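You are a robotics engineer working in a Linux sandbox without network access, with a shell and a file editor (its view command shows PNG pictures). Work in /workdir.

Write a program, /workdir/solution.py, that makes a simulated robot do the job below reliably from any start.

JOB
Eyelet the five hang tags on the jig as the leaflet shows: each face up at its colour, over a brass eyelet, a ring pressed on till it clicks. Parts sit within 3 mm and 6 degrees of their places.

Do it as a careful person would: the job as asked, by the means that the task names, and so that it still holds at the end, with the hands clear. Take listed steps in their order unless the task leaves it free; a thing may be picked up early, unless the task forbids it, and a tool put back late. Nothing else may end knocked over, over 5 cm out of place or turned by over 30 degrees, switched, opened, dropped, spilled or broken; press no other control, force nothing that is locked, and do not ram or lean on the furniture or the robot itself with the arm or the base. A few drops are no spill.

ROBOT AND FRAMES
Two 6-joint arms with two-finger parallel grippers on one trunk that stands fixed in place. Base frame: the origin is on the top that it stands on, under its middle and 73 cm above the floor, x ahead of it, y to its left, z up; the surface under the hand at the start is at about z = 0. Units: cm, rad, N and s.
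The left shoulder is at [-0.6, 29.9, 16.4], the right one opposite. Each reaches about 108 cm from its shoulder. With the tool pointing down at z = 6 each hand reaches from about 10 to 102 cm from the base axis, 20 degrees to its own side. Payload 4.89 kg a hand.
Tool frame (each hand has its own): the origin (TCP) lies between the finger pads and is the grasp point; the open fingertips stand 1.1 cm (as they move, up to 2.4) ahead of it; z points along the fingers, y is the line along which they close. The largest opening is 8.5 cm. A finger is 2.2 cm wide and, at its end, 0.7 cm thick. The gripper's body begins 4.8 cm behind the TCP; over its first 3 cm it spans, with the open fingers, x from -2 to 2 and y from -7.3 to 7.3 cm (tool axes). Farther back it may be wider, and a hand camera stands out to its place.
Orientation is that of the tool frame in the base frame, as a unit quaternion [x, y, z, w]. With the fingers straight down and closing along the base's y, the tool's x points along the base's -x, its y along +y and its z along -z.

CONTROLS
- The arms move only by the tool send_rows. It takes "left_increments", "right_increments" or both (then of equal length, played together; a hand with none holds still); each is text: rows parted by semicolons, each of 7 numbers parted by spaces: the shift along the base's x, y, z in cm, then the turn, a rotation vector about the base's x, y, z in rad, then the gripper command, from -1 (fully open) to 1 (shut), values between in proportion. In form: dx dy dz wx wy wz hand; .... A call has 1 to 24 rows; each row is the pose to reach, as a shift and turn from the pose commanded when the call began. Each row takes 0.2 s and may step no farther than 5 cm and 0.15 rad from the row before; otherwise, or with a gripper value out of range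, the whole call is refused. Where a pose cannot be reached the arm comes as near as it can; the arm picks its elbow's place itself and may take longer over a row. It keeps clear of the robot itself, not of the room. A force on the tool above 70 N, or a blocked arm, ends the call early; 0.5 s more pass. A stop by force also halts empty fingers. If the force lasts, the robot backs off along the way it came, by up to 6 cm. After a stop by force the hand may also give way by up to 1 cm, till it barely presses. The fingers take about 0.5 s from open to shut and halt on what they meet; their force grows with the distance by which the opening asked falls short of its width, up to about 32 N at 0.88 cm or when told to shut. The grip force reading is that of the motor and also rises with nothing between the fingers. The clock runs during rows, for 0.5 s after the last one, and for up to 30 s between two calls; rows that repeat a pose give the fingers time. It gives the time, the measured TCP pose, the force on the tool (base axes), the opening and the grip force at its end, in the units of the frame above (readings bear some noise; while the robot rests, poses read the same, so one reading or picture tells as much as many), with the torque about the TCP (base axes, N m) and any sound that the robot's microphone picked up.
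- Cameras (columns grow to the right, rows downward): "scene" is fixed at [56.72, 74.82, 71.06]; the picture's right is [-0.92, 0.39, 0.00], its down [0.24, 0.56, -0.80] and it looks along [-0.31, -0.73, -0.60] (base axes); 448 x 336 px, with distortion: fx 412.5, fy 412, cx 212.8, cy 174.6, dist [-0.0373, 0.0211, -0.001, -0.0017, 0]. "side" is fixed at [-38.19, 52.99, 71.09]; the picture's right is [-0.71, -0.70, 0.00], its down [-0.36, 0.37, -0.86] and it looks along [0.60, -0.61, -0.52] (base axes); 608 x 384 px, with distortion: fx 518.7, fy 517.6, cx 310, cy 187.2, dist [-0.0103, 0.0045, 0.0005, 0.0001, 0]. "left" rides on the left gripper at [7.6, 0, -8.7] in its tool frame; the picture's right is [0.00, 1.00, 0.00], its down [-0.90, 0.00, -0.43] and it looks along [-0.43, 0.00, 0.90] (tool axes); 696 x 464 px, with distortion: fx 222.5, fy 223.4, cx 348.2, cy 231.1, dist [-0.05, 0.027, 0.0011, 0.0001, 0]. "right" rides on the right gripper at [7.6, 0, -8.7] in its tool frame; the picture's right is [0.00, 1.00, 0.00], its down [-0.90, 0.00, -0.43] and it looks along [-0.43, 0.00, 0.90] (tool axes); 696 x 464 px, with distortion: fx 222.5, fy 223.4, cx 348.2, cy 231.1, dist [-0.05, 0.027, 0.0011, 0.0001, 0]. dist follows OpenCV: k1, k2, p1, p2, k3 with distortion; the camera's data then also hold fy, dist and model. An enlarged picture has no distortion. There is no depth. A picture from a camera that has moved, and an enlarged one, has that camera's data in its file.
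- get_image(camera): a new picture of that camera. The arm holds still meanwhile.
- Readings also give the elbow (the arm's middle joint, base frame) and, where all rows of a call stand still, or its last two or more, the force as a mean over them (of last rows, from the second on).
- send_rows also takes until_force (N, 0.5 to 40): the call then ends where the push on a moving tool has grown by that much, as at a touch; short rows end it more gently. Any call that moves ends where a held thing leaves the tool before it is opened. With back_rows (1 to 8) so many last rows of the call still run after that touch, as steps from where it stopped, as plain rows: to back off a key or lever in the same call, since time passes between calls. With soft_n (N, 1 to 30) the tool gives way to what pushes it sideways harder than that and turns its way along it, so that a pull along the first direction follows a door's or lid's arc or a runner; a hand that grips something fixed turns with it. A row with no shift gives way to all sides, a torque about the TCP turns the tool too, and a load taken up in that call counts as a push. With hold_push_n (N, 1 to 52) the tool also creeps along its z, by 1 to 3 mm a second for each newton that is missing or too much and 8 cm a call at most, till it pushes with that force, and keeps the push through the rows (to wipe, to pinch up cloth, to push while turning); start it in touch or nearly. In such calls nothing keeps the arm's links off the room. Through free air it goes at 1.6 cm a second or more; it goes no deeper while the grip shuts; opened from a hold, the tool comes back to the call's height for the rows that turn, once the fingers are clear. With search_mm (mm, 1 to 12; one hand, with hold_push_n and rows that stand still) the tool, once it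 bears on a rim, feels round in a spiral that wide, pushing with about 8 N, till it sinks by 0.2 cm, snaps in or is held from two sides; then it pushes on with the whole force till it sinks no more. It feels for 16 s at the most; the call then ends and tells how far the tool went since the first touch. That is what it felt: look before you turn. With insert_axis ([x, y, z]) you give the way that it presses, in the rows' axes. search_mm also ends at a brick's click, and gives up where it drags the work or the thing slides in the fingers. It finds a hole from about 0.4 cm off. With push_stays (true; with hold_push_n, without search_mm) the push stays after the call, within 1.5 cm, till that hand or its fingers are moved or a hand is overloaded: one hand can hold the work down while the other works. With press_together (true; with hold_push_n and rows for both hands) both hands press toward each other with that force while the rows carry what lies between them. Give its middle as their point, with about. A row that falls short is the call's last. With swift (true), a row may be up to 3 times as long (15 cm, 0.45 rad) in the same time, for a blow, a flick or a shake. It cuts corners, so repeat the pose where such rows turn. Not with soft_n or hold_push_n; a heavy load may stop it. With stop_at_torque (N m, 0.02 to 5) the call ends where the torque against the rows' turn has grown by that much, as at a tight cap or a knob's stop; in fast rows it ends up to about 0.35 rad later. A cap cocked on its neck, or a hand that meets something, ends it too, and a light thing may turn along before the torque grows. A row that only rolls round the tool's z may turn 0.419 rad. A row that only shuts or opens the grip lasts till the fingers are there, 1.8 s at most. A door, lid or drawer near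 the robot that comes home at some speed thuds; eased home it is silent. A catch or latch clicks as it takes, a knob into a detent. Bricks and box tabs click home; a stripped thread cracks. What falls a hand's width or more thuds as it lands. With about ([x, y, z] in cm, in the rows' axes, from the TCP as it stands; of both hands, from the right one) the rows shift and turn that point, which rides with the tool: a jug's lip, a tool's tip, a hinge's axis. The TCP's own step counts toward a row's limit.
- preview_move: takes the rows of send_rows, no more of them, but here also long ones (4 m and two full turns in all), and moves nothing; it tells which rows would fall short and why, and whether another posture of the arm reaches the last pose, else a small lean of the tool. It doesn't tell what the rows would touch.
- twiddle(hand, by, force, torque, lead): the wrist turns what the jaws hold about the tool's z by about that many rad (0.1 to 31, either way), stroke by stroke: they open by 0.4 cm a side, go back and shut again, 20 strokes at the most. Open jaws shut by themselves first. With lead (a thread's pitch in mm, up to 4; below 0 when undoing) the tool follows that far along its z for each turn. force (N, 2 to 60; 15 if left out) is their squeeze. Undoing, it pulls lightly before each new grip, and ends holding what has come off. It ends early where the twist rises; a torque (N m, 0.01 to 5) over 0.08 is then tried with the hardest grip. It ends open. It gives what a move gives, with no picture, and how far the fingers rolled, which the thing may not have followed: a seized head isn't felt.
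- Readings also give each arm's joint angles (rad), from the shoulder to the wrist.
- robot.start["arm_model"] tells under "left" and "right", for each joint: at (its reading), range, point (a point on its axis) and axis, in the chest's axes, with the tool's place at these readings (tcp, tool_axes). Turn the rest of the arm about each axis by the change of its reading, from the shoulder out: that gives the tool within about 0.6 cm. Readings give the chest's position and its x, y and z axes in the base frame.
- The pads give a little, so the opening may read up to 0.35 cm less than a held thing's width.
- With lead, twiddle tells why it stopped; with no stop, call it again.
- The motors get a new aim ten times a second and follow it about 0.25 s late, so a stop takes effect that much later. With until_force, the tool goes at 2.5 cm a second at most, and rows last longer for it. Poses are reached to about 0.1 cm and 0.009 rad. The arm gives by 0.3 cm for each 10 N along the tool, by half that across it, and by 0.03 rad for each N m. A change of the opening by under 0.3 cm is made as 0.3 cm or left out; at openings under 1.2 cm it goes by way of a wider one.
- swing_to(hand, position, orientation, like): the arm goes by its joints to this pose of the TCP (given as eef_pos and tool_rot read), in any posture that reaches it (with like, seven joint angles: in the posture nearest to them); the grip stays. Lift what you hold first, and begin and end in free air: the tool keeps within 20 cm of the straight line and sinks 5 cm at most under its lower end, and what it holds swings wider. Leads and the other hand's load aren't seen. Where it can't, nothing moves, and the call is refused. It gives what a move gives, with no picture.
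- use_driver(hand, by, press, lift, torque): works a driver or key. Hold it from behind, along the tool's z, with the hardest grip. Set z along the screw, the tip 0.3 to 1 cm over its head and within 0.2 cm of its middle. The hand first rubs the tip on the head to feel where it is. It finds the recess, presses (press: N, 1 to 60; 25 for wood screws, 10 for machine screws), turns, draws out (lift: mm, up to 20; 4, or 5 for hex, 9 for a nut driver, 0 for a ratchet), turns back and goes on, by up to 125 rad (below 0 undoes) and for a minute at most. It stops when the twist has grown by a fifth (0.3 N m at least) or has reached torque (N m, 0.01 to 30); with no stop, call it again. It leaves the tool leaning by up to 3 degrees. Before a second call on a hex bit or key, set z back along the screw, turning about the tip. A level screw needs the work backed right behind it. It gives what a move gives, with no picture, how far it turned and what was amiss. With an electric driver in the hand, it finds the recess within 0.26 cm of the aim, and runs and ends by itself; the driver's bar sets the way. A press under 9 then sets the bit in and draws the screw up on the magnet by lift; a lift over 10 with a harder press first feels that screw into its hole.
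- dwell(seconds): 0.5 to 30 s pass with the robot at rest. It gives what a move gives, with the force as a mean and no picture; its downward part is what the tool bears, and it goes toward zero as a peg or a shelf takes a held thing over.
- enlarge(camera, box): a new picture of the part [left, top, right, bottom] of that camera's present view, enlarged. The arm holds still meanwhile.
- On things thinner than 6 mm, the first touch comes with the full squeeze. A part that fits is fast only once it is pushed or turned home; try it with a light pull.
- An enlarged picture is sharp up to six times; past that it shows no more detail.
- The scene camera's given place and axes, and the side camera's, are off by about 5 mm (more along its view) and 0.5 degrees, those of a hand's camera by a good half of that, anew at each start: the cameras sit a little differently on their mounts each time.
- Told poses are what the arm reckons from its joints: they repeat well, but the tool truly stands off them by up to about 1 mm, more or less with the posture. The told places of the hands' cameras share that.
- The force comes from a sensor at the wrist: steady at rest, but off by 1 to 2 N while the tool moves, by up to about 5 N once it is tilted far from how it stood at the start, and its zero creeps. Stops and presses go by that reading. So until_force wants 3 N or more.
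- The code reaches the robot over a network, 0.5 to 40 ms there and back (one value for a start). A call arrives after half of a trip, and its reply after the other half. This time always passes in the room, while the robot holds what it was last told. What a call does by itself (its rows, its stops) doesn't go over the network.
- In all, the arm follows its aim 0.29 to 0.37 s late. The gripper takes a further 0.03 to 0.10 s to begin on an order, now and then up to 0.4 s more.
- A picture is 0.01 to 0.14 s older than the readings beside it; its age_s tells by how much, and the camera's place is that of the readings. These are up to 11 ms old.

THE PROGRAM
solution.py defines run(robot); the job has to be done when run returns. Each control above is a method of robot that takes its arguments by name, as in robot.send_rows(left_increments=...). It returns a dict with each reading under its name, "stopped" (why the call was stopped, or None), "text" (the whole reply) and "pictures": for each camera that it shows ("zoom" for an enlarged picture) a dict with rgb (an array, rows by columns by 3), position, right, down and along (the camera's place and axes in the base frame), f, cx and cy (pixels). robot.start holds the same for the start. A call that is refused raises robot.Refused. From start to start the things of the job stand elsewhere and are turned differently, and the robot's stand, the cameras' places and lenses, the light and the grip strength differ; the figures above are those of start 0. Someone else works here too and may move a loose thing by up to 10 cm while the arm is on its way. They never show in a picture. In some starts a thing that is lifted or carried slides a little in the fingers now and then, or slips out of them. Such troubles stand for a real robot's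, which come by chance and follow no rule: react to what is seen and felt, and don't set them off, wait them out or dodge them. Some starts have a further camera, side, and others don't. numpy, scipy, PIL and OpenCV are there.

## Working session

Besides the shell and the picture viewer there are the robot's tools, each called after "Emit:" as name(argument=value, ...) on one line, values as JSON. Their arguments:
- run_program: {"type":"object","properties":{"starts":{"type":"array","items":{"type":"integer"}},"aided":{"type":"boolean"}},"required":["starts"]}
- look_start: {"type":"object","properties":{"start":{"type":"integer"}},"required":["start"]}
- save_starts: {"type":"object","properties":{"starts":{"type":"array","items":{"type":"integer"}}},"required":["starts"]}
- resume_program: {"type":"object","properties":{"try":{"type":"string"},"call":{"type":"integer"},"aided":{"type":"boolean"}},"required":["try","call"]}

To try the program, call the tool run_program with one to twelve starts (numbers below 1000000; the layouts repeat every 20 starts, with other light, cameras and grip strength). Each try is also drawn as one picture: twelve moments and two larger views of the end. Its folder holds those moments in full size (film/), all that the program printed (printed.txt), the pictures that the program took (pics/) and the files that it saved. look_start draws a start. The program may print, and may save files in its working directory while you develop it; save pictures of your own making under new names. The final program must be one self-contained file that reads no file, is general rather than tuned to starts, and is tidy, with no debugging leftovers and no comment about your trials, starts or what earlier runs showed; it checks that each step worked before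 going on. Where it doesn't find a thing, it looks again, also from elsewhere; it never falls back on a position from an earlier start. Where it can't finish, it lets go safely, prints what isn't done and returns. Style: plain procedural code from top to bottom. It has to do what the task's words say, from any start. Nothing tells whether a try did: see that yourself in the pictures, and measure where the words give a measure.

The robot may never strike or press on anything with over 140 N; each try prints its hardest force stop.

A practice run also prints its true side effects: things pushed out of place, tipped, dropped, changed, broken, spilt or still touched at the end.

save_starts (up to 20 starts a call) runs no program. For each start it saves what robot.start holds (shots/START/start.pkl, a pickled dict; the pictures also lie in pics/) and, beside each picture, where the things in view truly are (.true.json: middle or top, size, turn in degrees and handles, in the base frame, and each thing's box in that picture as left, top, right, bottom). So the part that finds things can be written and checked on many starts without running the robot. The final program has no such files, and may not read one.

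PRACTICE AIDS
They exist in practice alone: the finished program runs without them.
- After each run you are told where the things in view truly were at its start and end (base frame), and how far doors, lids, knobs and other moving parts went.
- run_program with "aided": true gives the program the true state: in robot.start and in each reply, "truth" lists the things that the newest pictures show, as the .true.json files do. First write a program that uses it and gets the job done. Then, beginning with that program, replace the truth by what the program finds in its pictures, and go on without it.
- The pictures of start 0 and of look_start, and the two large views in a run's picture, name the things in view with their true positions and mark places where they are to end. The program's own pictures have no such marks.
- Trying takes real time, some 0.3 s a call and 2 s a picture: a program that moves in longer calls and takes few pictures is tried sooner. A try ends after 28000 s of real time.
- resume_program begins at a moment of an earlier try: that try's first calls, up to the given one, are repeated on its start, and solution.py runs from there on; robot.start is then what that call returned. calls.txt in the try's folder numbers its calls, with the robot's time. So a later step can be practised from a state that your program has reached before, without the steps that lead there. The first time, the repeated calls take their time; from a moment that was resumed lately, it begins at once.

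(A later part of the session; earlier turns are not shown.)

```bash
cd /workdir; ls dev dev/src runs; wc -l dev/src/*.py; cat dev/src/00_head.py dev/src/10_geometry.py dev/src/20_shapes.py
```

```text
dev:
base.py
build.sh
dbg.py
exp1.py
exp2.py
exp3.py
geo.py
geo_jig.py
geo_parts.py
lay.py
lay2.py
lib.py
m.png
m2.png
mont.py
rect.py
sc0.png
sc1.png
show.py
src
t1.py
t2.py
t3.py
t4.py

dev/src:
00_head.py
10_geometry.py
20_shapes.py
30_vision.py
40_motion.py
50_plan.py
60_find.py
70_steps.py
80_run.py

runs:
002_start0
003_start26
004_start0
005_start7
006_start0
007_start0
007_start21
007_start42
007_start8
008_start0
009_start0
010_start0
011_start0
011_start4
   54 dev/src/00_head.py
   82 dev/src/10_geometry.py
  171 dev/src/20_shapes.py
  181 dev/src/30_vision.py
  119 dev/src/40_motion.py
  210 dev/src/50_plan.py
  268 dev/src/60_find.py
  261 dev/src/70_steps.py
   58 dev/src/80_run.py
 1404 total
"""Eyelets five hang tags on the jig: eyelets onto the pins, tags over them, rings pressed on.

Units are cm, rad and N. Everything is found with the two hand cameras, by fitting shapes to edges.
"""
import cv2
import numpy as np
from numpy.linalg import inv
from scipy.optimize import linear_sum_assignment
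from scipy.spatial.transform import Rotation

UP = np.array([0.0, 0.0, 1.0])

# Sizes of the parts.
FLANGE_R, FLANGE_H = 1.08, 0.2
BARREL_R, SHOULDER_H, LIP_R, BORE_R, EYELET_H = 0.595, 1.09, 0.51, 0.41, 1.2
RING_R, RING_BORE_R, RING_H = 1.08, 0.645, 0.9
TAG_W, TAG_H, TAG_NOSE, TAG_TAIL, TAG_CUT, HOLE_R = 4.2, 0.2, 1.5, 8.3, 0.9, 0.655
MAT_H, STAND_H = 0.6, 0.9
LEAFLET_HALF, LEAFLET_H, LEAFLET_SLOPE = 21.0, 27.0, 0.42

# Sizes of the jig, from the middle of its plate's top.
PLATE_HALF, PLATE_H = (16.5, 6.4), 1.6
STATIONS, STATION_X = range(5), 6.4 * np.arange(-2, 3)
ANVIL_Y, ANVIL_R, ANVIL_H, PIN_R, PIN_TIP_R, PIN_TOP = 3.75, 1.29, 0.8, 0.37, 0.2, 1.7
REST_Y, REST_HALF, REST_H, EAR_X = -3.65, (2.7, 0.59), 0.98, 2.45
PATCH_AT, PATCH_HALF = (-1.2, -5.55), (1.0, 0.73)

# The robot.
HANDS = ("left", "right")
SIDE = {"left": 1, "right": -1}
FULL_OPENING, PAD_HALF = 8.5, 1.1
WRIST_BACK, WRIST_SIDE = 24.2, 13.3  # the wrist's middle: behind the TCP, and beside the arm's plane
WRIST_REACH, ROLL_LIMIT = (24.6, 91.0), 2.98
GIVE, PRESS_LIMIT = 0.03, 54.0  # cm that the arm gives for each N; the hardest press
EDGE_ERROR = 2.0  # px; generous, as neighbouring edge points err together

# The parts in the leaflet's order: the width gripped, the fingertips' height over the part's foot and how much
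# higher they may stay, where along it they grip, and how far over the anvil its seat and its peg's top lie.
PARTS = {
    "eyelet": dict(width=2 * BARREL_R, tips=0.42, spare=0.35, grip_x=0.0, seat=0.0, peg=PIN_TOP - ANVIL_H),
    "tag": dict(width=TAG_W, tips=-0.45, spare=0.5, grip_x=-1.0, seat=FLANGE_H, peg=EYELET_H),
    "ring": dict(width=2 * RING_R, tips=0.32, spare=0.35, grip_x=0.0, seat=FLANGE_H + TAG_H, peg=EYELET_H),
}
HOVER, TRAVEL_Z = 5.0, 9.5

# How far a round part leans when it lies on its side, and circles on it that show its colour.
LYING = {"eyelet": 2.07, "ring": np.pi / 2}
FILLINGS = {"eyelet": ((0.85, FLANGE_H + 0.01), (BARREL_R + 0.01, 0.7), (0.75, -0.01)),
            "ring": ((0.86, RING_H + 0.01), (RING_R + 0.01, 0.45))}
JIG_SPREAD = (1.0, 1.0, 1.0, 0.02, 0.02, 0.1)

# Places (x, y, yaw) from which the hands look over the table.
OUTLOOKS = [(36, 28, 0.0), (34, -27, 0.0), (22, -20, -1.4), (30, -52, -1.2), (22, 20, 1.4), (30, 52, 1.2),
            (34, -3, 0.0), (22, -3, 2.0), (48, -40, 0.0), (48, 40, 0.0), (22, -66, -2.4), (22, 66, 2.4)]


# ---------------------------------------------------------------- poses (4 x 4 matrices)

def frame(position=(0, 0, 0), turn=(0, 0, 0)):
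    pose = np.eye(4)
    pose[:3, :3] = Rotation.from_rotvec(turn).as_matrix()
    pose[:3, 3] = position
    return pose


def carry(pose, points):
    return np.asarray(points, float) @ pose[:3, :3].T + pose[:3, 3]


def shifted(pose, shift):
    return frame(shift) @ pose


def nudged(pose, step):
    """The pose shifted by step[:3] and turned about its own origin by step[3:6], in base axes."""
    return frame(pose[:3, 3] + step[:3], step[3:6]) @ frame(-pose[:3, 3]) @ pose


def change(old, new):
    """The step with which nudged() takes old to new."""
    turn = Rotation.from_matrix(new[:3, :3] @ old[:3, :3].T).as_rotvec()
    return np.r_[new[:3, 3] - old[:3, 3], turn]


def stepped(pose, step):
    """The pose shifted by step[:3] and turned by step[3:6], in its own axes."""
    return pose @ frame(step[:3], step[3:6])


def spun(angle):
    return frame(turn=(0, 0, angle))


def direction(angle):
    return np.array([np.cos(angle), np.sin(angle), 0.0])


def bearing(vector):
    return np.arctan2(vector[1], vector[0])


def around(count):
    return np.arange(count) * 2 * np.pi / count


def wrapped(angle):
    return (angle + np.pi) % (2 * np.pi) - np.pi


def tilt(pose):
    return np.arccos(np.clip(pose[2, 2], -1, 1))


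def lean_to(axis):
    """The shortest turn that takes the upward direction to axis."""
    across = np.cross(UP, axis)
    return across * np.arctan2(np.linalg.norm(across), axis[2]) / (np.linalg.norm(across) + 1e-12)


def turned_like(pose, model):
    """A round thing's pose, spun about its axis to face as the model does."""
    return pose @ spun(bearing(pose[:3, :3].T @ model[:3, 0]))


def apart(a, b):
    """Level distance between two poses."""
    return np.hypot(*(a[:2, 3] - b[:2, 3]))


def tool_pose(position, yaw, pitch=0.0):
    """Fingers down and the camera behind them as seen along yaw; pitch leans the wrist forward."""
    return frame(position, (0, 0, yaw)) @ frame(turn=(0, np.pi + pitch, 0))


def tool_yaw(tool):
    return bearing(tool[:3, 1]) - np.pi / 2


# ---------------------------------------------------------------- shapes of the things
# A shape holds points on its rims (place, outward normal, which way the adjoining flat face looks,
# whether the rim shows even where it is no outline), its round walls, and solids that hide things.

def round_rim(radius, z, face, crease=False, hole=False, at=(0, 0), count=36):
    angle = around(count)
    out = np.c_[np.cos(angle), np.sin(angle), 0 * angle]
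    return np.c_[out * radius + (*at, z), -out if hole else out, np.tile((face, crease), (count, 1))]


def straight_rim(corners, z, face, crease=False, spacing=0.4, inset=0.2):
    """Rim of a polygon whose corners run anticlockwise."""
    rows = []
    for a, b in zip(np.array(corners, float), np.roll(corners, -1, axis=0)):
        length = np.linalg.norm(b - a)
        along = (b - a) / length
        for s in np.linspace(inset, length - inset, max(2, int(length / spacing))):
            rows.append([*(a + s * along), z, along[1], -along[0], 0, face, crease])
    return np.array(rows)


def rectangle(x, y, half_x, half_y):
    return [(x - half_x, y - half_y), (x + half_x, y - half_y), (x + half_x, y + half_y), (x - half_x, y + half_y)]


def block(low, high, bore=-1.0):
    return np.eye(4), np.array(low, float), np.array(high, float), bore, np.inf


def tube(bore, radius, z0, z1, at=(0, 0)):
    return frame((*at, 0)), np.array([-radius, -radius, z0]), np.array([radius, radius, z1]), bore, radius


def solids_at(solids, pose):
    return [(pose @ solid[0], *solid[1:]) for solid in solids]


def eyelet_shape():
    """Origin under the flange, z up the barrel."""
    rims = [round_rim(FLANGE_R, 0, -1, count=48), round_rim(FLANGE_R, FLANGE_H, 1, count=48),
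            round_rim(BARREL_R, FLANGE_H, -1, count=24), round_rim(BARREL_R, SHOULDER_H, 1, True, count=24),
            round_rim(LIP_R, EYELET_H, 1, True, count=24), round_rim(BORE_R, EYELET_H, 1, True, True),
            round_rim(BORE_R, 0, -1, True, True, count=24)]
    solids = [tube(BORE_R, FLANGE_R, 0, FLANGE_H), tube(BORE_R, BARREL_R, 0, SHOULDER_H),
              tube(BORE_R, LIP_R, 0, EYELET_H)]
    return dict(rims=np.vstack(rims), walls=[(BARREL_R, FLANGE_H, SHOULDER_H)], solids=solids, size=1.3, level=0.6)


def ring_shape():
    """Origin in the middle of the lower face."""
    rims = [round_rim(RING_R, 0, -1, True, count=48), round_rim(RING_R, RING_H, 1, True, count=48),
            round_rim(RING_BORE_R, 0, -1, True, True), round_rim(RING_BORE_R, RING_H, 1, True, True)]
    return dict(rims=np.vstack(rims), walls=[(RING_R, 0, RING_H)], solids=[tube(RING_BORE_R, RING_R, 0, RING_H)],
                size=1.3, level=0.45)


def tag_shape():
    """Origin under the hole, x toward the pointed end."""
    half = TAG_W / 2
    outline = [(-TAG_TAIL, -half), (TAG_NOSE - TAG_CUT, -half), (TAG_NOSE, TAG_CUT - half),
               (TAG_NOSE, half - TAG_CUT), (TAG_NOSE - TAG_CUT, half), (-TAG_TAIL, half)]
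    rims = [straight_rim(outline, z, face, spacing=0.25, inset=0.35) for z, face in ((0, -1), (TAG_H, 1))]
    rims += [round_rim(HOLE_R, z, face, hole=True) for z, face in ((0, -1), (TAG_H, 1))]
    solids = [block((-TAG_TAIL, -half, 0), (TAG_NOSE - TAG_CUT, half, TAG_H), HOLE_R),
              block((0, TAG_CUT - half, 0), (TAG_NOSE, half - TAG_CUT, TAG_H), HOLE_R)]
    return dict(rims=np.vstack(rims), walls=[], solids=solids, size=8.7, level=TAG_H)


def anvil_shape():
    """Origin in the middle of its top."""
    pin = PIN_TOP - ANVIL_H
    rims = [round_rim(ANVIL_R, -ANVIL_H, -1, count=60), round_rim(ANVIL_R, 0, 1, True, count=60),
            round_rim(PIN_TIP_R, pin, 1, True, count=16)]
    solids = [tube(-1, ANVIL_R, -ANVIL_H, 0), tube(-1, PIN_R, 0, pin - 0.3), tube(-1, PIN_TIP_R, 0, pin)]
    return dict(rims=np.vstack(rims), walls=[(ANVIL_R, -ANVIL_H, 0)], solids=solids, size=1.5, level=0.0)


def leaflet_shape():
    """Origin in the middle of its foot, x pointing behind it. Only the foot's edge and corners are drawn."""
    rims = straight_rim(rectangle(30, 0, 30, LEAFLET_HALF), 0, 1, True, spacing=0.5)
    return dict(rims=rims[rims[:, 0] < 2], walls=[], solids=[], size=LEAFLET_HALF, level=0.0)


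SHAPES = {"eyelet": eyelet_shape(), "ring": ring_shape(), "tag": tag_shape(), "anvil": anvil_shape(),
          "leaflet": leaflet_shape()}


def seat(station, kind):
    """Where a part belongs, in the jig's frame."""
    height = ANVIL_H + (PARTS[kind]["seat"] if kind in PARTS else 0)
    return frame((STATION_X[station], ANVIL_Y, height), (0, 0, np.pi / 2))


def jig_shape(laid, outline=True):
    """The jig with the (station, kind) pairs laid on it; the plate's bevelled outline is no exact edge.

    Origin in the middle of the plate's top, x along the row, y from the rests toward the anvils.
    """
    rims = [straight_rim(rectangle(0, 0, *np.subtract(PLATE_HALF, 0.08)), 0, 1, spacing=0.8, inset=0.6)] * outline
    solids = [block((-PLATE_HALF[0], -PLATE_HALF[1], -PLATE_H), (*PLATE_HALF, -0.03))]
    for x in STATION_X:
        rest = rectangle(x, REST_Y, *REST_HALF)
        rims += [round_rim(ANVIL_R, z, face, at=(x, ANVIL_Y), count=24) for z, face in ((0, -1), (ANVIL_H, 1))]
        rims += [straight_rim(rest, 0, -1, inset=0.3), straight_rim(rest, REST_H, 1, inset=0.3),
                 straight_rim(rectangle(x + PATCH_AT[0], PATCH_AT[1], *PATCH_HALF), 0, 1, True, inset=0.3)]
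        solids += [tube(-1, ANVIL_R, 0, ANVIL_H, (x, ANVIL_Y)), tube(-1, PIN_R, 0, PIN_TOP, (x, ANVIL_Y)),
                   block((*rest[0], 0), (*rest[2], REST_H))]
        for ear in (x - EAR_X, x + EAR_X):
            solids.append(block((ear - 0.3, rest[0][1] - 0.1, 0.6), (ear + 0.3, rest[2][1] + 0.1, PIN_TOP)))
    for station, kind in laid:
        pose, own = seat(station, kind), SHAPES[kind]["rims"][::3]
        rims.append(np.c_[carry(pose, own[:, :3]), own[:, 3:6] @ pose[:3, :3].T, own[:, 6:]])
        solids += solids_at(SHAPES[kind]["solids"], pose)
    return dict(rims=np.vstack(rims), walls=[], solids=solids, size=18.0, level=0.3)


def finger_tip(opening):
    """How far the fingertips stand ahead of the TCP: each finger swings on a link."""
    return np.sqrt(5.75 ** 2 - (opening / 2 - 0.55) ** 2) - 3.3


def gripper_solids(opening, margin=0.0):
    """Pads, finger backs and body in the tool frame."""
    tip, gap = finger_tip(opening), opening / 2
    parts = [((-2.0, -7.3, -8.0), (2.0, 7.3, -4.8))]
    for low, high in (((-1.1, gap, tip - 3.8), (1.1, gap + 0.75, tip)),
                      ((-0.75, gap + 0.7, tip - 3.8), (0.75, gap + 1.4, tip - 0.55)),
                      ((-1.9, min(gap, 1.0), -8.0), (1.9, 7.3, tip - 4.4)),
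                      ((-1.4, gap, tip - 5.0), (1.4, gap + 2.2, tip - 3.2))):
        parts += [(low, high), ((low[0], -high[1], low[2]), (high[0], -low[1], high[2]))]
    return [block(np.array(low) - margin, np.array(high) + margin) for low, high in parts]


def hidden(points, eye, solids):
    """Which points a solid hides from the eye."""
    covered = np.zeros(len(points), bool)
    for pose, low, high, bore, radius in solids:
        start = (points - pose[:3, 3]) @ pose[:3, :3]
        ray = (eye - points) @ pose[:3, :3] + 1e-9
        a, b = (low + 0.01 - start) / ray, (high - 0.01 - start) / ray
        first, last = np.maximum(np.minimum(a, b).max(1), 0), np.minimum(np.maximum(a, b).min(1), 1)
        hit = first < last
        if hit.any() and (bore > 0 or np.isfinite(radius)):
            start, ray = start[:, :2], ray[:, :2]
            nearest = np.clip(-(start * ray).sum(1) / (ray * ray).sum(1), first, last)
            near, enter, leave = (np.linalg.norm(start + t[:, None] * ray, axis=1) for t in (nearest, first, last))
            hit &= (near < radius - 0.01) & (np.maximum(enter, leave) > bore + 0.01)
        covered |= hit
    return covered


def shown_edges(shape, pose, eye, blockers=()):
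    """Points and tangents, in the shape's frame, of the edges that the eye sees."""
    own_eye = carry(inv(pose), eye)
    rims = shape["rims"]
    sight = own_eye - rims[:, :3]
    side, flat = (sight * rims[:, 3:6]).sum(1) > 0, sight[:, 2] * rims[:, 6] > 0
    rims = rims[(side ^ flat) | (side & flat & (rims[:, 7] > 0))]
    points, tangents = [rims[:, :3]], [np.cross(UP, rims[:, 3:6])]
    away = np.hypot(*own_eye[:2])
    for radius, z0, z1 in shape["walls"]:
        if away > 3 * radius:
            heights = np.linspace(z0 + 0.12, z1 - 0.12, 2 + int(5 * away / np.linalg.norm(own_eye)))
            for turn in np.array([-1, 1]) * np.arccos(radius / away):
                points.append(radius * direction(bearing(own_eye) + turn) + heights[:, None] * UP)
                tangents.append(np.tile(UP, (len(heights), 1)))
    points, tangents = np.vstack(points), np.vstack(tangents)
    seen = ~hidden(points, own_eye, shape["solids"]) & ~hidden(carry(pose, points), eye, blockers)
    return points[seen], tangents[seen]
```

```bash
cd /workdir; cat dev/src/30_vision.py dev/src/40_motion.py
```

```text
# ---------------------------------------------------------------- fitting shapes to pictures

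def camera_pose(picture):
    pose = frame(picture["position"])
    pose[:3, :3] = Rotation.from_matrix(np.c_[picture["right"], picture["down"], picture["along"]]).as_matrix()
    return pose


def lens_of(picture):
    dist = picture.get("dist")
    return (picture["f"], picture.get("fy") or picture["f"], picture["cx"] - 0.5, picture["cy"] - 0.5,
            np.zeros(5) if dist is None else np.array(dist, float))


def to_pixels(camera, lens, points):
    """Pixels of points in the base frame; what lies far outside the view is sent off the picture."""
    fx, fy, cx, cy, (k1, k2, p1, p2, k3) = lens
    local = (points - camera[:3, 3]) @ camera[:3, :3]
    depth = np.maximum(local[..., 2], 0.01)
    x, y = np.clip(local[..., 0] / depth, -3, 3), np.clip(local[..., 1] / depth, -3, 3)
    r2 = x * x + y * y
    bend = 1 + r2 * (k1 + r2 * (k2 + r2 * k3))
    return np.stack([fx * (x * bend + 2 * p1 * x * y + p2 * (r2 + 2 * x * x)) + cx,
                     fy * (y * bend + 2 * p2 * x * y + p1 * (r2 + 2 * y * y)) + cy], -1)


def make_view(picture, mount, mount_error, opening):
    """A hand camera's picture with the camera's corrected pose and the gripper that blocks its sight."""
    told = camera_pose(picture)
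    tool = told @ inv(mount)
    image = cv2.GaussianBlur(np.asarray(picture["rgb"], np.float32), (0, 0), 0.9)
    return dict(image=image, lens=lens_of(picture), told=told, camera=told @ mount_error, tool=tool,
                opening=opening, gripper=solids_at(gripper_solids(opening), tool))


def sample(image, pixels):
    pixels = pixels.astype(np.float32)
    return cv2.remap(image, pixels[..., 0], pixels[..., 1], cv2.INTER_CUBIC, borderMode=cv2.BORDER_REPLICATE)


def in_picture(view, pixels, margin=3):
    height, width = view["image"].shape[:2]
    return ((pixels > margin) & (pixels < (width - 1 - margin, height - 1 - margin))).all(-1)


def colour_at(view, points, blockers=()):
    """Median colour of the points that can be seen, or None."""
    pixels = to_pixels(view["camera"], view["lens"], points)
    seen = in_picture(view, pixels) & ~hidden(points, view["camera"][:3, 3], view["gripper"] + list(blockers))
    return np.median(sample(view["image"], pixels[None, seen])[0], axis=0) if seen.mean() > 0.3 else None


def plan_view(view, centre, half, scale):
    """The picture laid out on the level plane through centre: image, its points, and where it is valid."""
    steps = np.arange(-half, half + 1) / scale
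    points = centre + np.stack([*np.meshgrid(steps, steps), np.zeros((len(steps),) * 2)], -1)
    pixels = to_pixels(view["camera"], view["lens"], points)
    shrink = view["lens"][0] / np.linalg.norm(view["camera"][:3, 3] - centre) / scale
    image = cv2.GaussianBlur(view["image"], (0, 0), 0.4 * shrink) if shrink > 1.5 else view["image"]
    coarse = points[::3, ::3]
    free = ~hidden(coarse.reshape(-1, 3), view["camera"][:3, 3], view["gripper"]).reshape(coarse.shape[:2])
    free = free.repeat(3, 0).repeat(3, 1)[:len(steps), :len(steps)]
    return sample(image, pixels), points, in_picture(view, pixels) & free


def edge_maps(image, valid):
    """For eight directions, how plainly (0 to 1) an edge runs across that direction at each pixel."""
    tone = cv2.GaussianBlur(np.sqrt(np.maximum(image, 0) + 8), (0, 0), 0.8)
    gx, gy = cv2.Sobel(tone, cv2.CV_32F, 1, 0) / 8, cv2.Sobel(tone, cv2.CV_32F, 0, 1) / 8
    xx, xy, yy = (gx * gx).sum(2), (gx * gy).sum(2), (gy * gy).sum(2)
    floor = 0.02 + 4 * np.median((xx + yy)[valid]) if valid.any() else 1.0
    maps = []
    for angle in np.arange(8) * np.pi / 8:
        c, s = np.cos(angle), np.sin(angle)
        across = xx * c * c + 2 * xy * c * s + yy * s * s
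        maps.append(np.where(valid, across / (across + 3 * (xx + yy - across) + floor), 0.2).astype(np.float32))
    return maps


def search(view, shape, guesses, reach, scale, blockers=(), count=1):
    """Slides each guess over its level by up to reach. Gives the best (score, pose) pairs, well apart."""
    eye = view["camera"][:3, 3]
    centre = carry(guesses[0], (0, 0, shape["level"]))
    slide = int(np.ceil(reach * scale))
    half = slide + int((1.15 * shape["size"] + 1.0) * scale)
    image, _, valid = plan_view(view, centre, half, scale)
    maps = edge_maps(image, valid)
    best = np.zeros((2 * slide + 1,) * 2, np.float32)
    which = np.zeros(best.shape, int)
    for index, guess in enumerate(guesses):
        points, tangents = shown_edges(shape, guess, eye, blockers)
        if len(points) < 12:
            continue
        ends = carry(guess, np.stack([points, points + 0.01 * tangents]))
        cast = (eye + (ends - eye) * (centre[2] - eye[2]) / (ends[..., 2:] - eye[2]) - centre)[..., :2] * scale
        run = cast[1] - cast[0]
        turns = np.round(np.arctan2(run[:, 0], -run[:, 1]) * 8 / np.pi).astype(int) % 8
        cells = np.clip(np.round(cast[0]).astype(int) + half - slide, 0, 2 * (half - slide))
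        total = np.zeros_like(best)
        for (column, row), turn in zip(cells, turns):
            total += maps[turn][row:row + len(best), column:column + len(best)]
        total /= len(cells) + 8
        which[total > best] = index
        best = np.maximum(best, total)
    found = []
    for _ in range(count):
        row, column = np.unravel_index(best.argmax(), best.shape)
        shift = np.array([column - slide, row - slide, 0]) / scale
        found.append((float(best[row, column]), shifted(guesses[which[row, column]], shift)))
        cv2.circle(best, (int(column), int(row)), int(1.5 * scale), 0, -1)
    return found


def match_edges(view, points, tangents, reach):
    """Finds the nearest clear edge across each point. Gives its pixel, its normal and a weight."""
    pixels = to_pixels(view["camera"], view["lens"], points)
    run = to_pixels(view["camera"], view["lens"], points + 0.01 * tangents) - pixels
    run /= np.linalg.norm(run, axis=1, keepdims=True) + 1e-12
    normals = run[:, ::-1] * (1, -1)
    offsets = np.arange(-reach - 1, reach + 1.01, 0.5)
    across = pixels[:, None] + offsets[:, None] * normals[:, None]
    profile = sum(sample(view["image"], across + along * run[:, None]) for along in (-1.5, 0, 1.5)) / 3
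    slope = np.linalg.norm(profile[:, 2:] - profile[:, :-2], axis=2)
    before, here, after = slope[:, :-2], slope[:, 1:-1], slope[:, 2:]
    offsets = offsets[2:-2]
    contrast = here / np.sqrt(np.maximum(profile[:, 2:-2].mean(2), 0) + 20)
    merit = np.sqrt(contrast) * np.exp(-0.7 * (offsets / reach) ** 2) * ((here >= before) & (here >= after))
    pick = np.arange(len(points)), merit.argmax(1)
    a, b, c = before[pick], here[pick], after[pick]
    offset = offsets[pick[1]] + 0.5 * np.clip((a - c) / (2 * (a - 2 * b + c) - 1e-6), -0.5, 0.5)
    weights = (merit[pick] > 0) * contrast[pick] ** 2 / (contrast[pick] ** 2 + 0.3 ** 2)
    return pixels + offset[:, None] * normals, normals, weights * in_picture(view, pixels, reach + 2)


def solve(misfit, weights, start, spread, tolerance):
    """Robust least squares on the edges' misfit; each unknown is held toward 0 by its spread."""
    unknowns = start.copy()
    for _ in range(3):
        errors = misfit(unknowns)
        slopes = np.stack([(misfit(unknowns + step) - errors) / 1e-4 for step in 1e-4 * np.eye(len(spread))], 1)
        trust = weights / (1 + (errors / tolerance) ** 2) / EDGE_ERROR ** 2
        normal = slopes.T @ (slopes * trust[:, None]) + np.diag(spread ** -2.0)
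        unknowns = unknowns - np.linalg.solve(normal, slopes.T @ (trust * errors) + unknowns / spread ** 2)
    return unknowns


def edge_pairs(view, shape, pose, reach, blockers=()):
    """The shape's points that the view shows, each with the picture's edge nearest to it."""
    points, tangents = shown_edges(shape, pose, view["camera"][:3, 3], view["gripper"] + list(blockers))
    inside = in_picture(view, to_pixels(view["camera"], view["lens"], carry(pose, points)), reach + 2)
    if inside.sum() < 20:
        return None
    points, tangents = points[inside], tangents[inside]
    return (points, *match_edges(view, carry(pose, points), tangents @ pose[:3, :3].T, reach))


def misfit_of(pairs, camera, lens, pose):
    points, pixels, normals, _ = pairs
    return ((to_pixels(camera, lens, carry(pose, points)) - pixels) * normals).sum(1)


def fit(view, shape, pose, spread, reach, blockers=(), expected=None):
    """Draws a shape onto the edges within reach (cm) of it.

    spread says how far it may stray from the expected pose, in that pose's axes.
    Gives the share of its edges that the picture confirms, and the pose.
    """
    expected = pose if expected is None else expected
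    step = change(np.eye(4), inv(expected) @ pose)
    widest = max(3.0, reach * view["lens"][0] / np.linalg.norm(pose[:3, 3] - view["camera"][:3, 3]))
    for span in np.r_[np.geomspace(widest, 2, 2 + int(2.5 * np.log(widest / 2))), 2]:
        pairs = edge_pairs(view, shape, pose, span, blockers)
        if pairs is None:
            return 0.0, pose
        step = solve(lambda trial: misfit_of(pairs, view["camera"], view["lens"], stepped(expected, trial)),
                     pairs[3], step, np.array(spread, float), 0.2 + 0.25 * span)
        pose = stepped(expected, step)
    errors = misfit_of(pairs, view["camera"], view["lens"], pose)
    return float(np.mean(pairs[3] * np.exp(-(errors / 1.5) ** 2))), pose


# ---------------------------------------------------------------- the robot: readings, pictures, moves

def read_tool(reading, hand):
    return frame(reading[hand + "_eef_pos"], Rotation.from_quat(reading[hand + "_tool_rot"]).as_rotvec())


def tool_now(job, hand):
    return read_tool(job["reading"], hand)


def opening_now(job, hand):
    return job["reading"][hand + "_width"]


def new_job(robot):
    job = dict(robot=robot, reading=robot.start, jig=None, leaflet=None, loose=[], laid=set(), pressed=set(),
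               clicks=0)
    for hand in HANDS:
        picture, tool = robot.start["pictures"][hand], read_tool(robot.start, hand)
        foot = np.add(robot.start["arm_model"][hand]["point"][0], robot.start["chest position"]) * (1, 1, 0)
        job[hand] = dict(mount=inv(tool) @ camera_pose(picture), mount_error=np.eye(4), lens=lens_of(picture),
                         picture_size=np.array(np.shape(picture["rgb"])[1::-1]), foot=foot, aim=tool,
                         opening=FULL_OPENING, held=None, parked=False, patches=None)
    return job


def camera_at(job, hand, tool):
    return tool @ job[hand]["mount"] @ job[hand]["mount_error"]


def look(job, hand, kind=None, pose=None, margin=0.0):
    """A picture from a hand's camera; with kind and pose, enlarged to that thing and a margin round it."""
    arm = job[hand]
    if kind is None:
        picture = job["robot"].get_image(camera=hand)["pictures"][hand]
    else:
        camera, size = camera_at(job, hand, tool_now(job, hand)), arm["picture_size"]
        pixels = to_pixels(camera, arm["lens"], carry(pose, SHAPES[kind]["rims"][:, :3]))
        border = margin * arm["lens"][0] / max(5.0, (pose[:3, 3] - camera[:3, 3]) @ camera[:3, 2])
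        half = size / 2 * np.clip(((np.ptp(pixels, axis=0) + 2 * border) / size).max(), 1 / 6, 0.95)
        middle = np.clip((pixels.min(0) + pixels.max(0)) / 2, half, size - half)
        box = [int(round(value)) for value in (*(middle - half), *(middle + half))]
        picture = job["robot"].enlarge(camera=hand, box=box)["pictures"]["zoom"]
    return make_view(picture, arm["mount"], arm["mount_error"], opening_now(job, hand))


def rows_for(job, hand, poses):
    arm = job[hand]
    grip = np.clip(1 - 2 * arm["opening"] / FULL_OPENING, -1, 1)
    rows, turn = [], np.zeros(3)
    for pose in poses:
        step = change(arm["aim"], pose)
        # Past half a turn, a rotation vector has to grow on instead of flipping over.
        axis = step[3:] / (np.linalg.norm(step[3:]) + 1e-12)
        turn = step[3:] + 2 * np.pi * axis * np.round((turn - step[3:]) @ axis / (2 * np.pi))
        rows.append(" ".join("%.4f" % value for value in (*step[:3], *turn, grip)))
    return {hand + "_increments": ";".join(rows)}


def play(job, hand, poses, pressing=False, **options):
    """One call through the poses. Gives the reason why it did not run out, or None."""
    arm = job[hand]
    try:
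        reply = job["reading"] = job["robot"].send_rows(**rows_for(job, hand, poses), **options)
    except job["robot"].Refused as refusal:
        return str(refusal)
    trouble = reply["stopped"] or next((name for name in reply if "out of reach" in name), None)
    job["clicks"] += any(sound in str(reply.get("heard")) for sound in ("snap", "click"))
    # Rows count from the commanded pose, which the readings follow only to within a joint's step.
    error = change(poses[-1], tool_now(job, hand))
    if trouble or not pressing:
        steady = not trouble and np.linalg.norm(error[:3]) < 0.2
        arm["aim"] = nudged(poses[-1], error * (0.35 if steady else 1.0))
    else:
        arm["aim"] = poses[-1]
    arm["parked"] = False
    return trouble


def steps_through(start, waypoints, stride):
    poses = []
    for goal in waypoints:
        step = change(start, goal)
        count = max(1, int(np.ceil(max(np.linalg.norm(step[:3]) / stride, np.linalg.norm(step[3:]) / 0.14))))
        poses += [nudged(start, step * (index + 1) / count) for index in range(count)]
        start = goal
    return poses


def move(job, hand, waypoints, stride=3.5, **options):
    """Straight moves through the waypoints. Gives the reason why the hand did not arrive, or None."""
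    poses = steps_through(job[hand]["aim"], waypoints, stride) + [waypoints[-1]]
    while poses:
        count = len(poses) if len(poses) <= 21 else 18
        trouble = play(job, hand, poses[:count], **options)
        if trouble:
            return trouble
        poses = poses[count:]
    return None


def set_opening(job, hand, opening):
    job[hand]["opening"] = opening
    play(job, hand, [job[hand]["aim"]] * 3)
    return opening_now(job, hand)


def rise(job, hand, height):
    return move(job, hand, [shifted(job[hand]["aim"], height * UP)], stride=1.5)


def lower(job, hand, goal, axis, slow, force=4.0):
    """Comes down along axis to goal, the last slow cm gently, and stops at a touch. Gives how far it is short."""
    above = shifted(goal, slow * axis)
    if (tool_now(job, hand)[:3, 3] - above[:3, 3]) @ axis < 0.1 or not move(job, hand, [above], 1.0, until_force=6.0):
        move(job, hand, [goal], stride=0.15, until_force=force)
    return (tool_now(job, hand)[:3, 3] - goal[:3, 3]) @ axis
```

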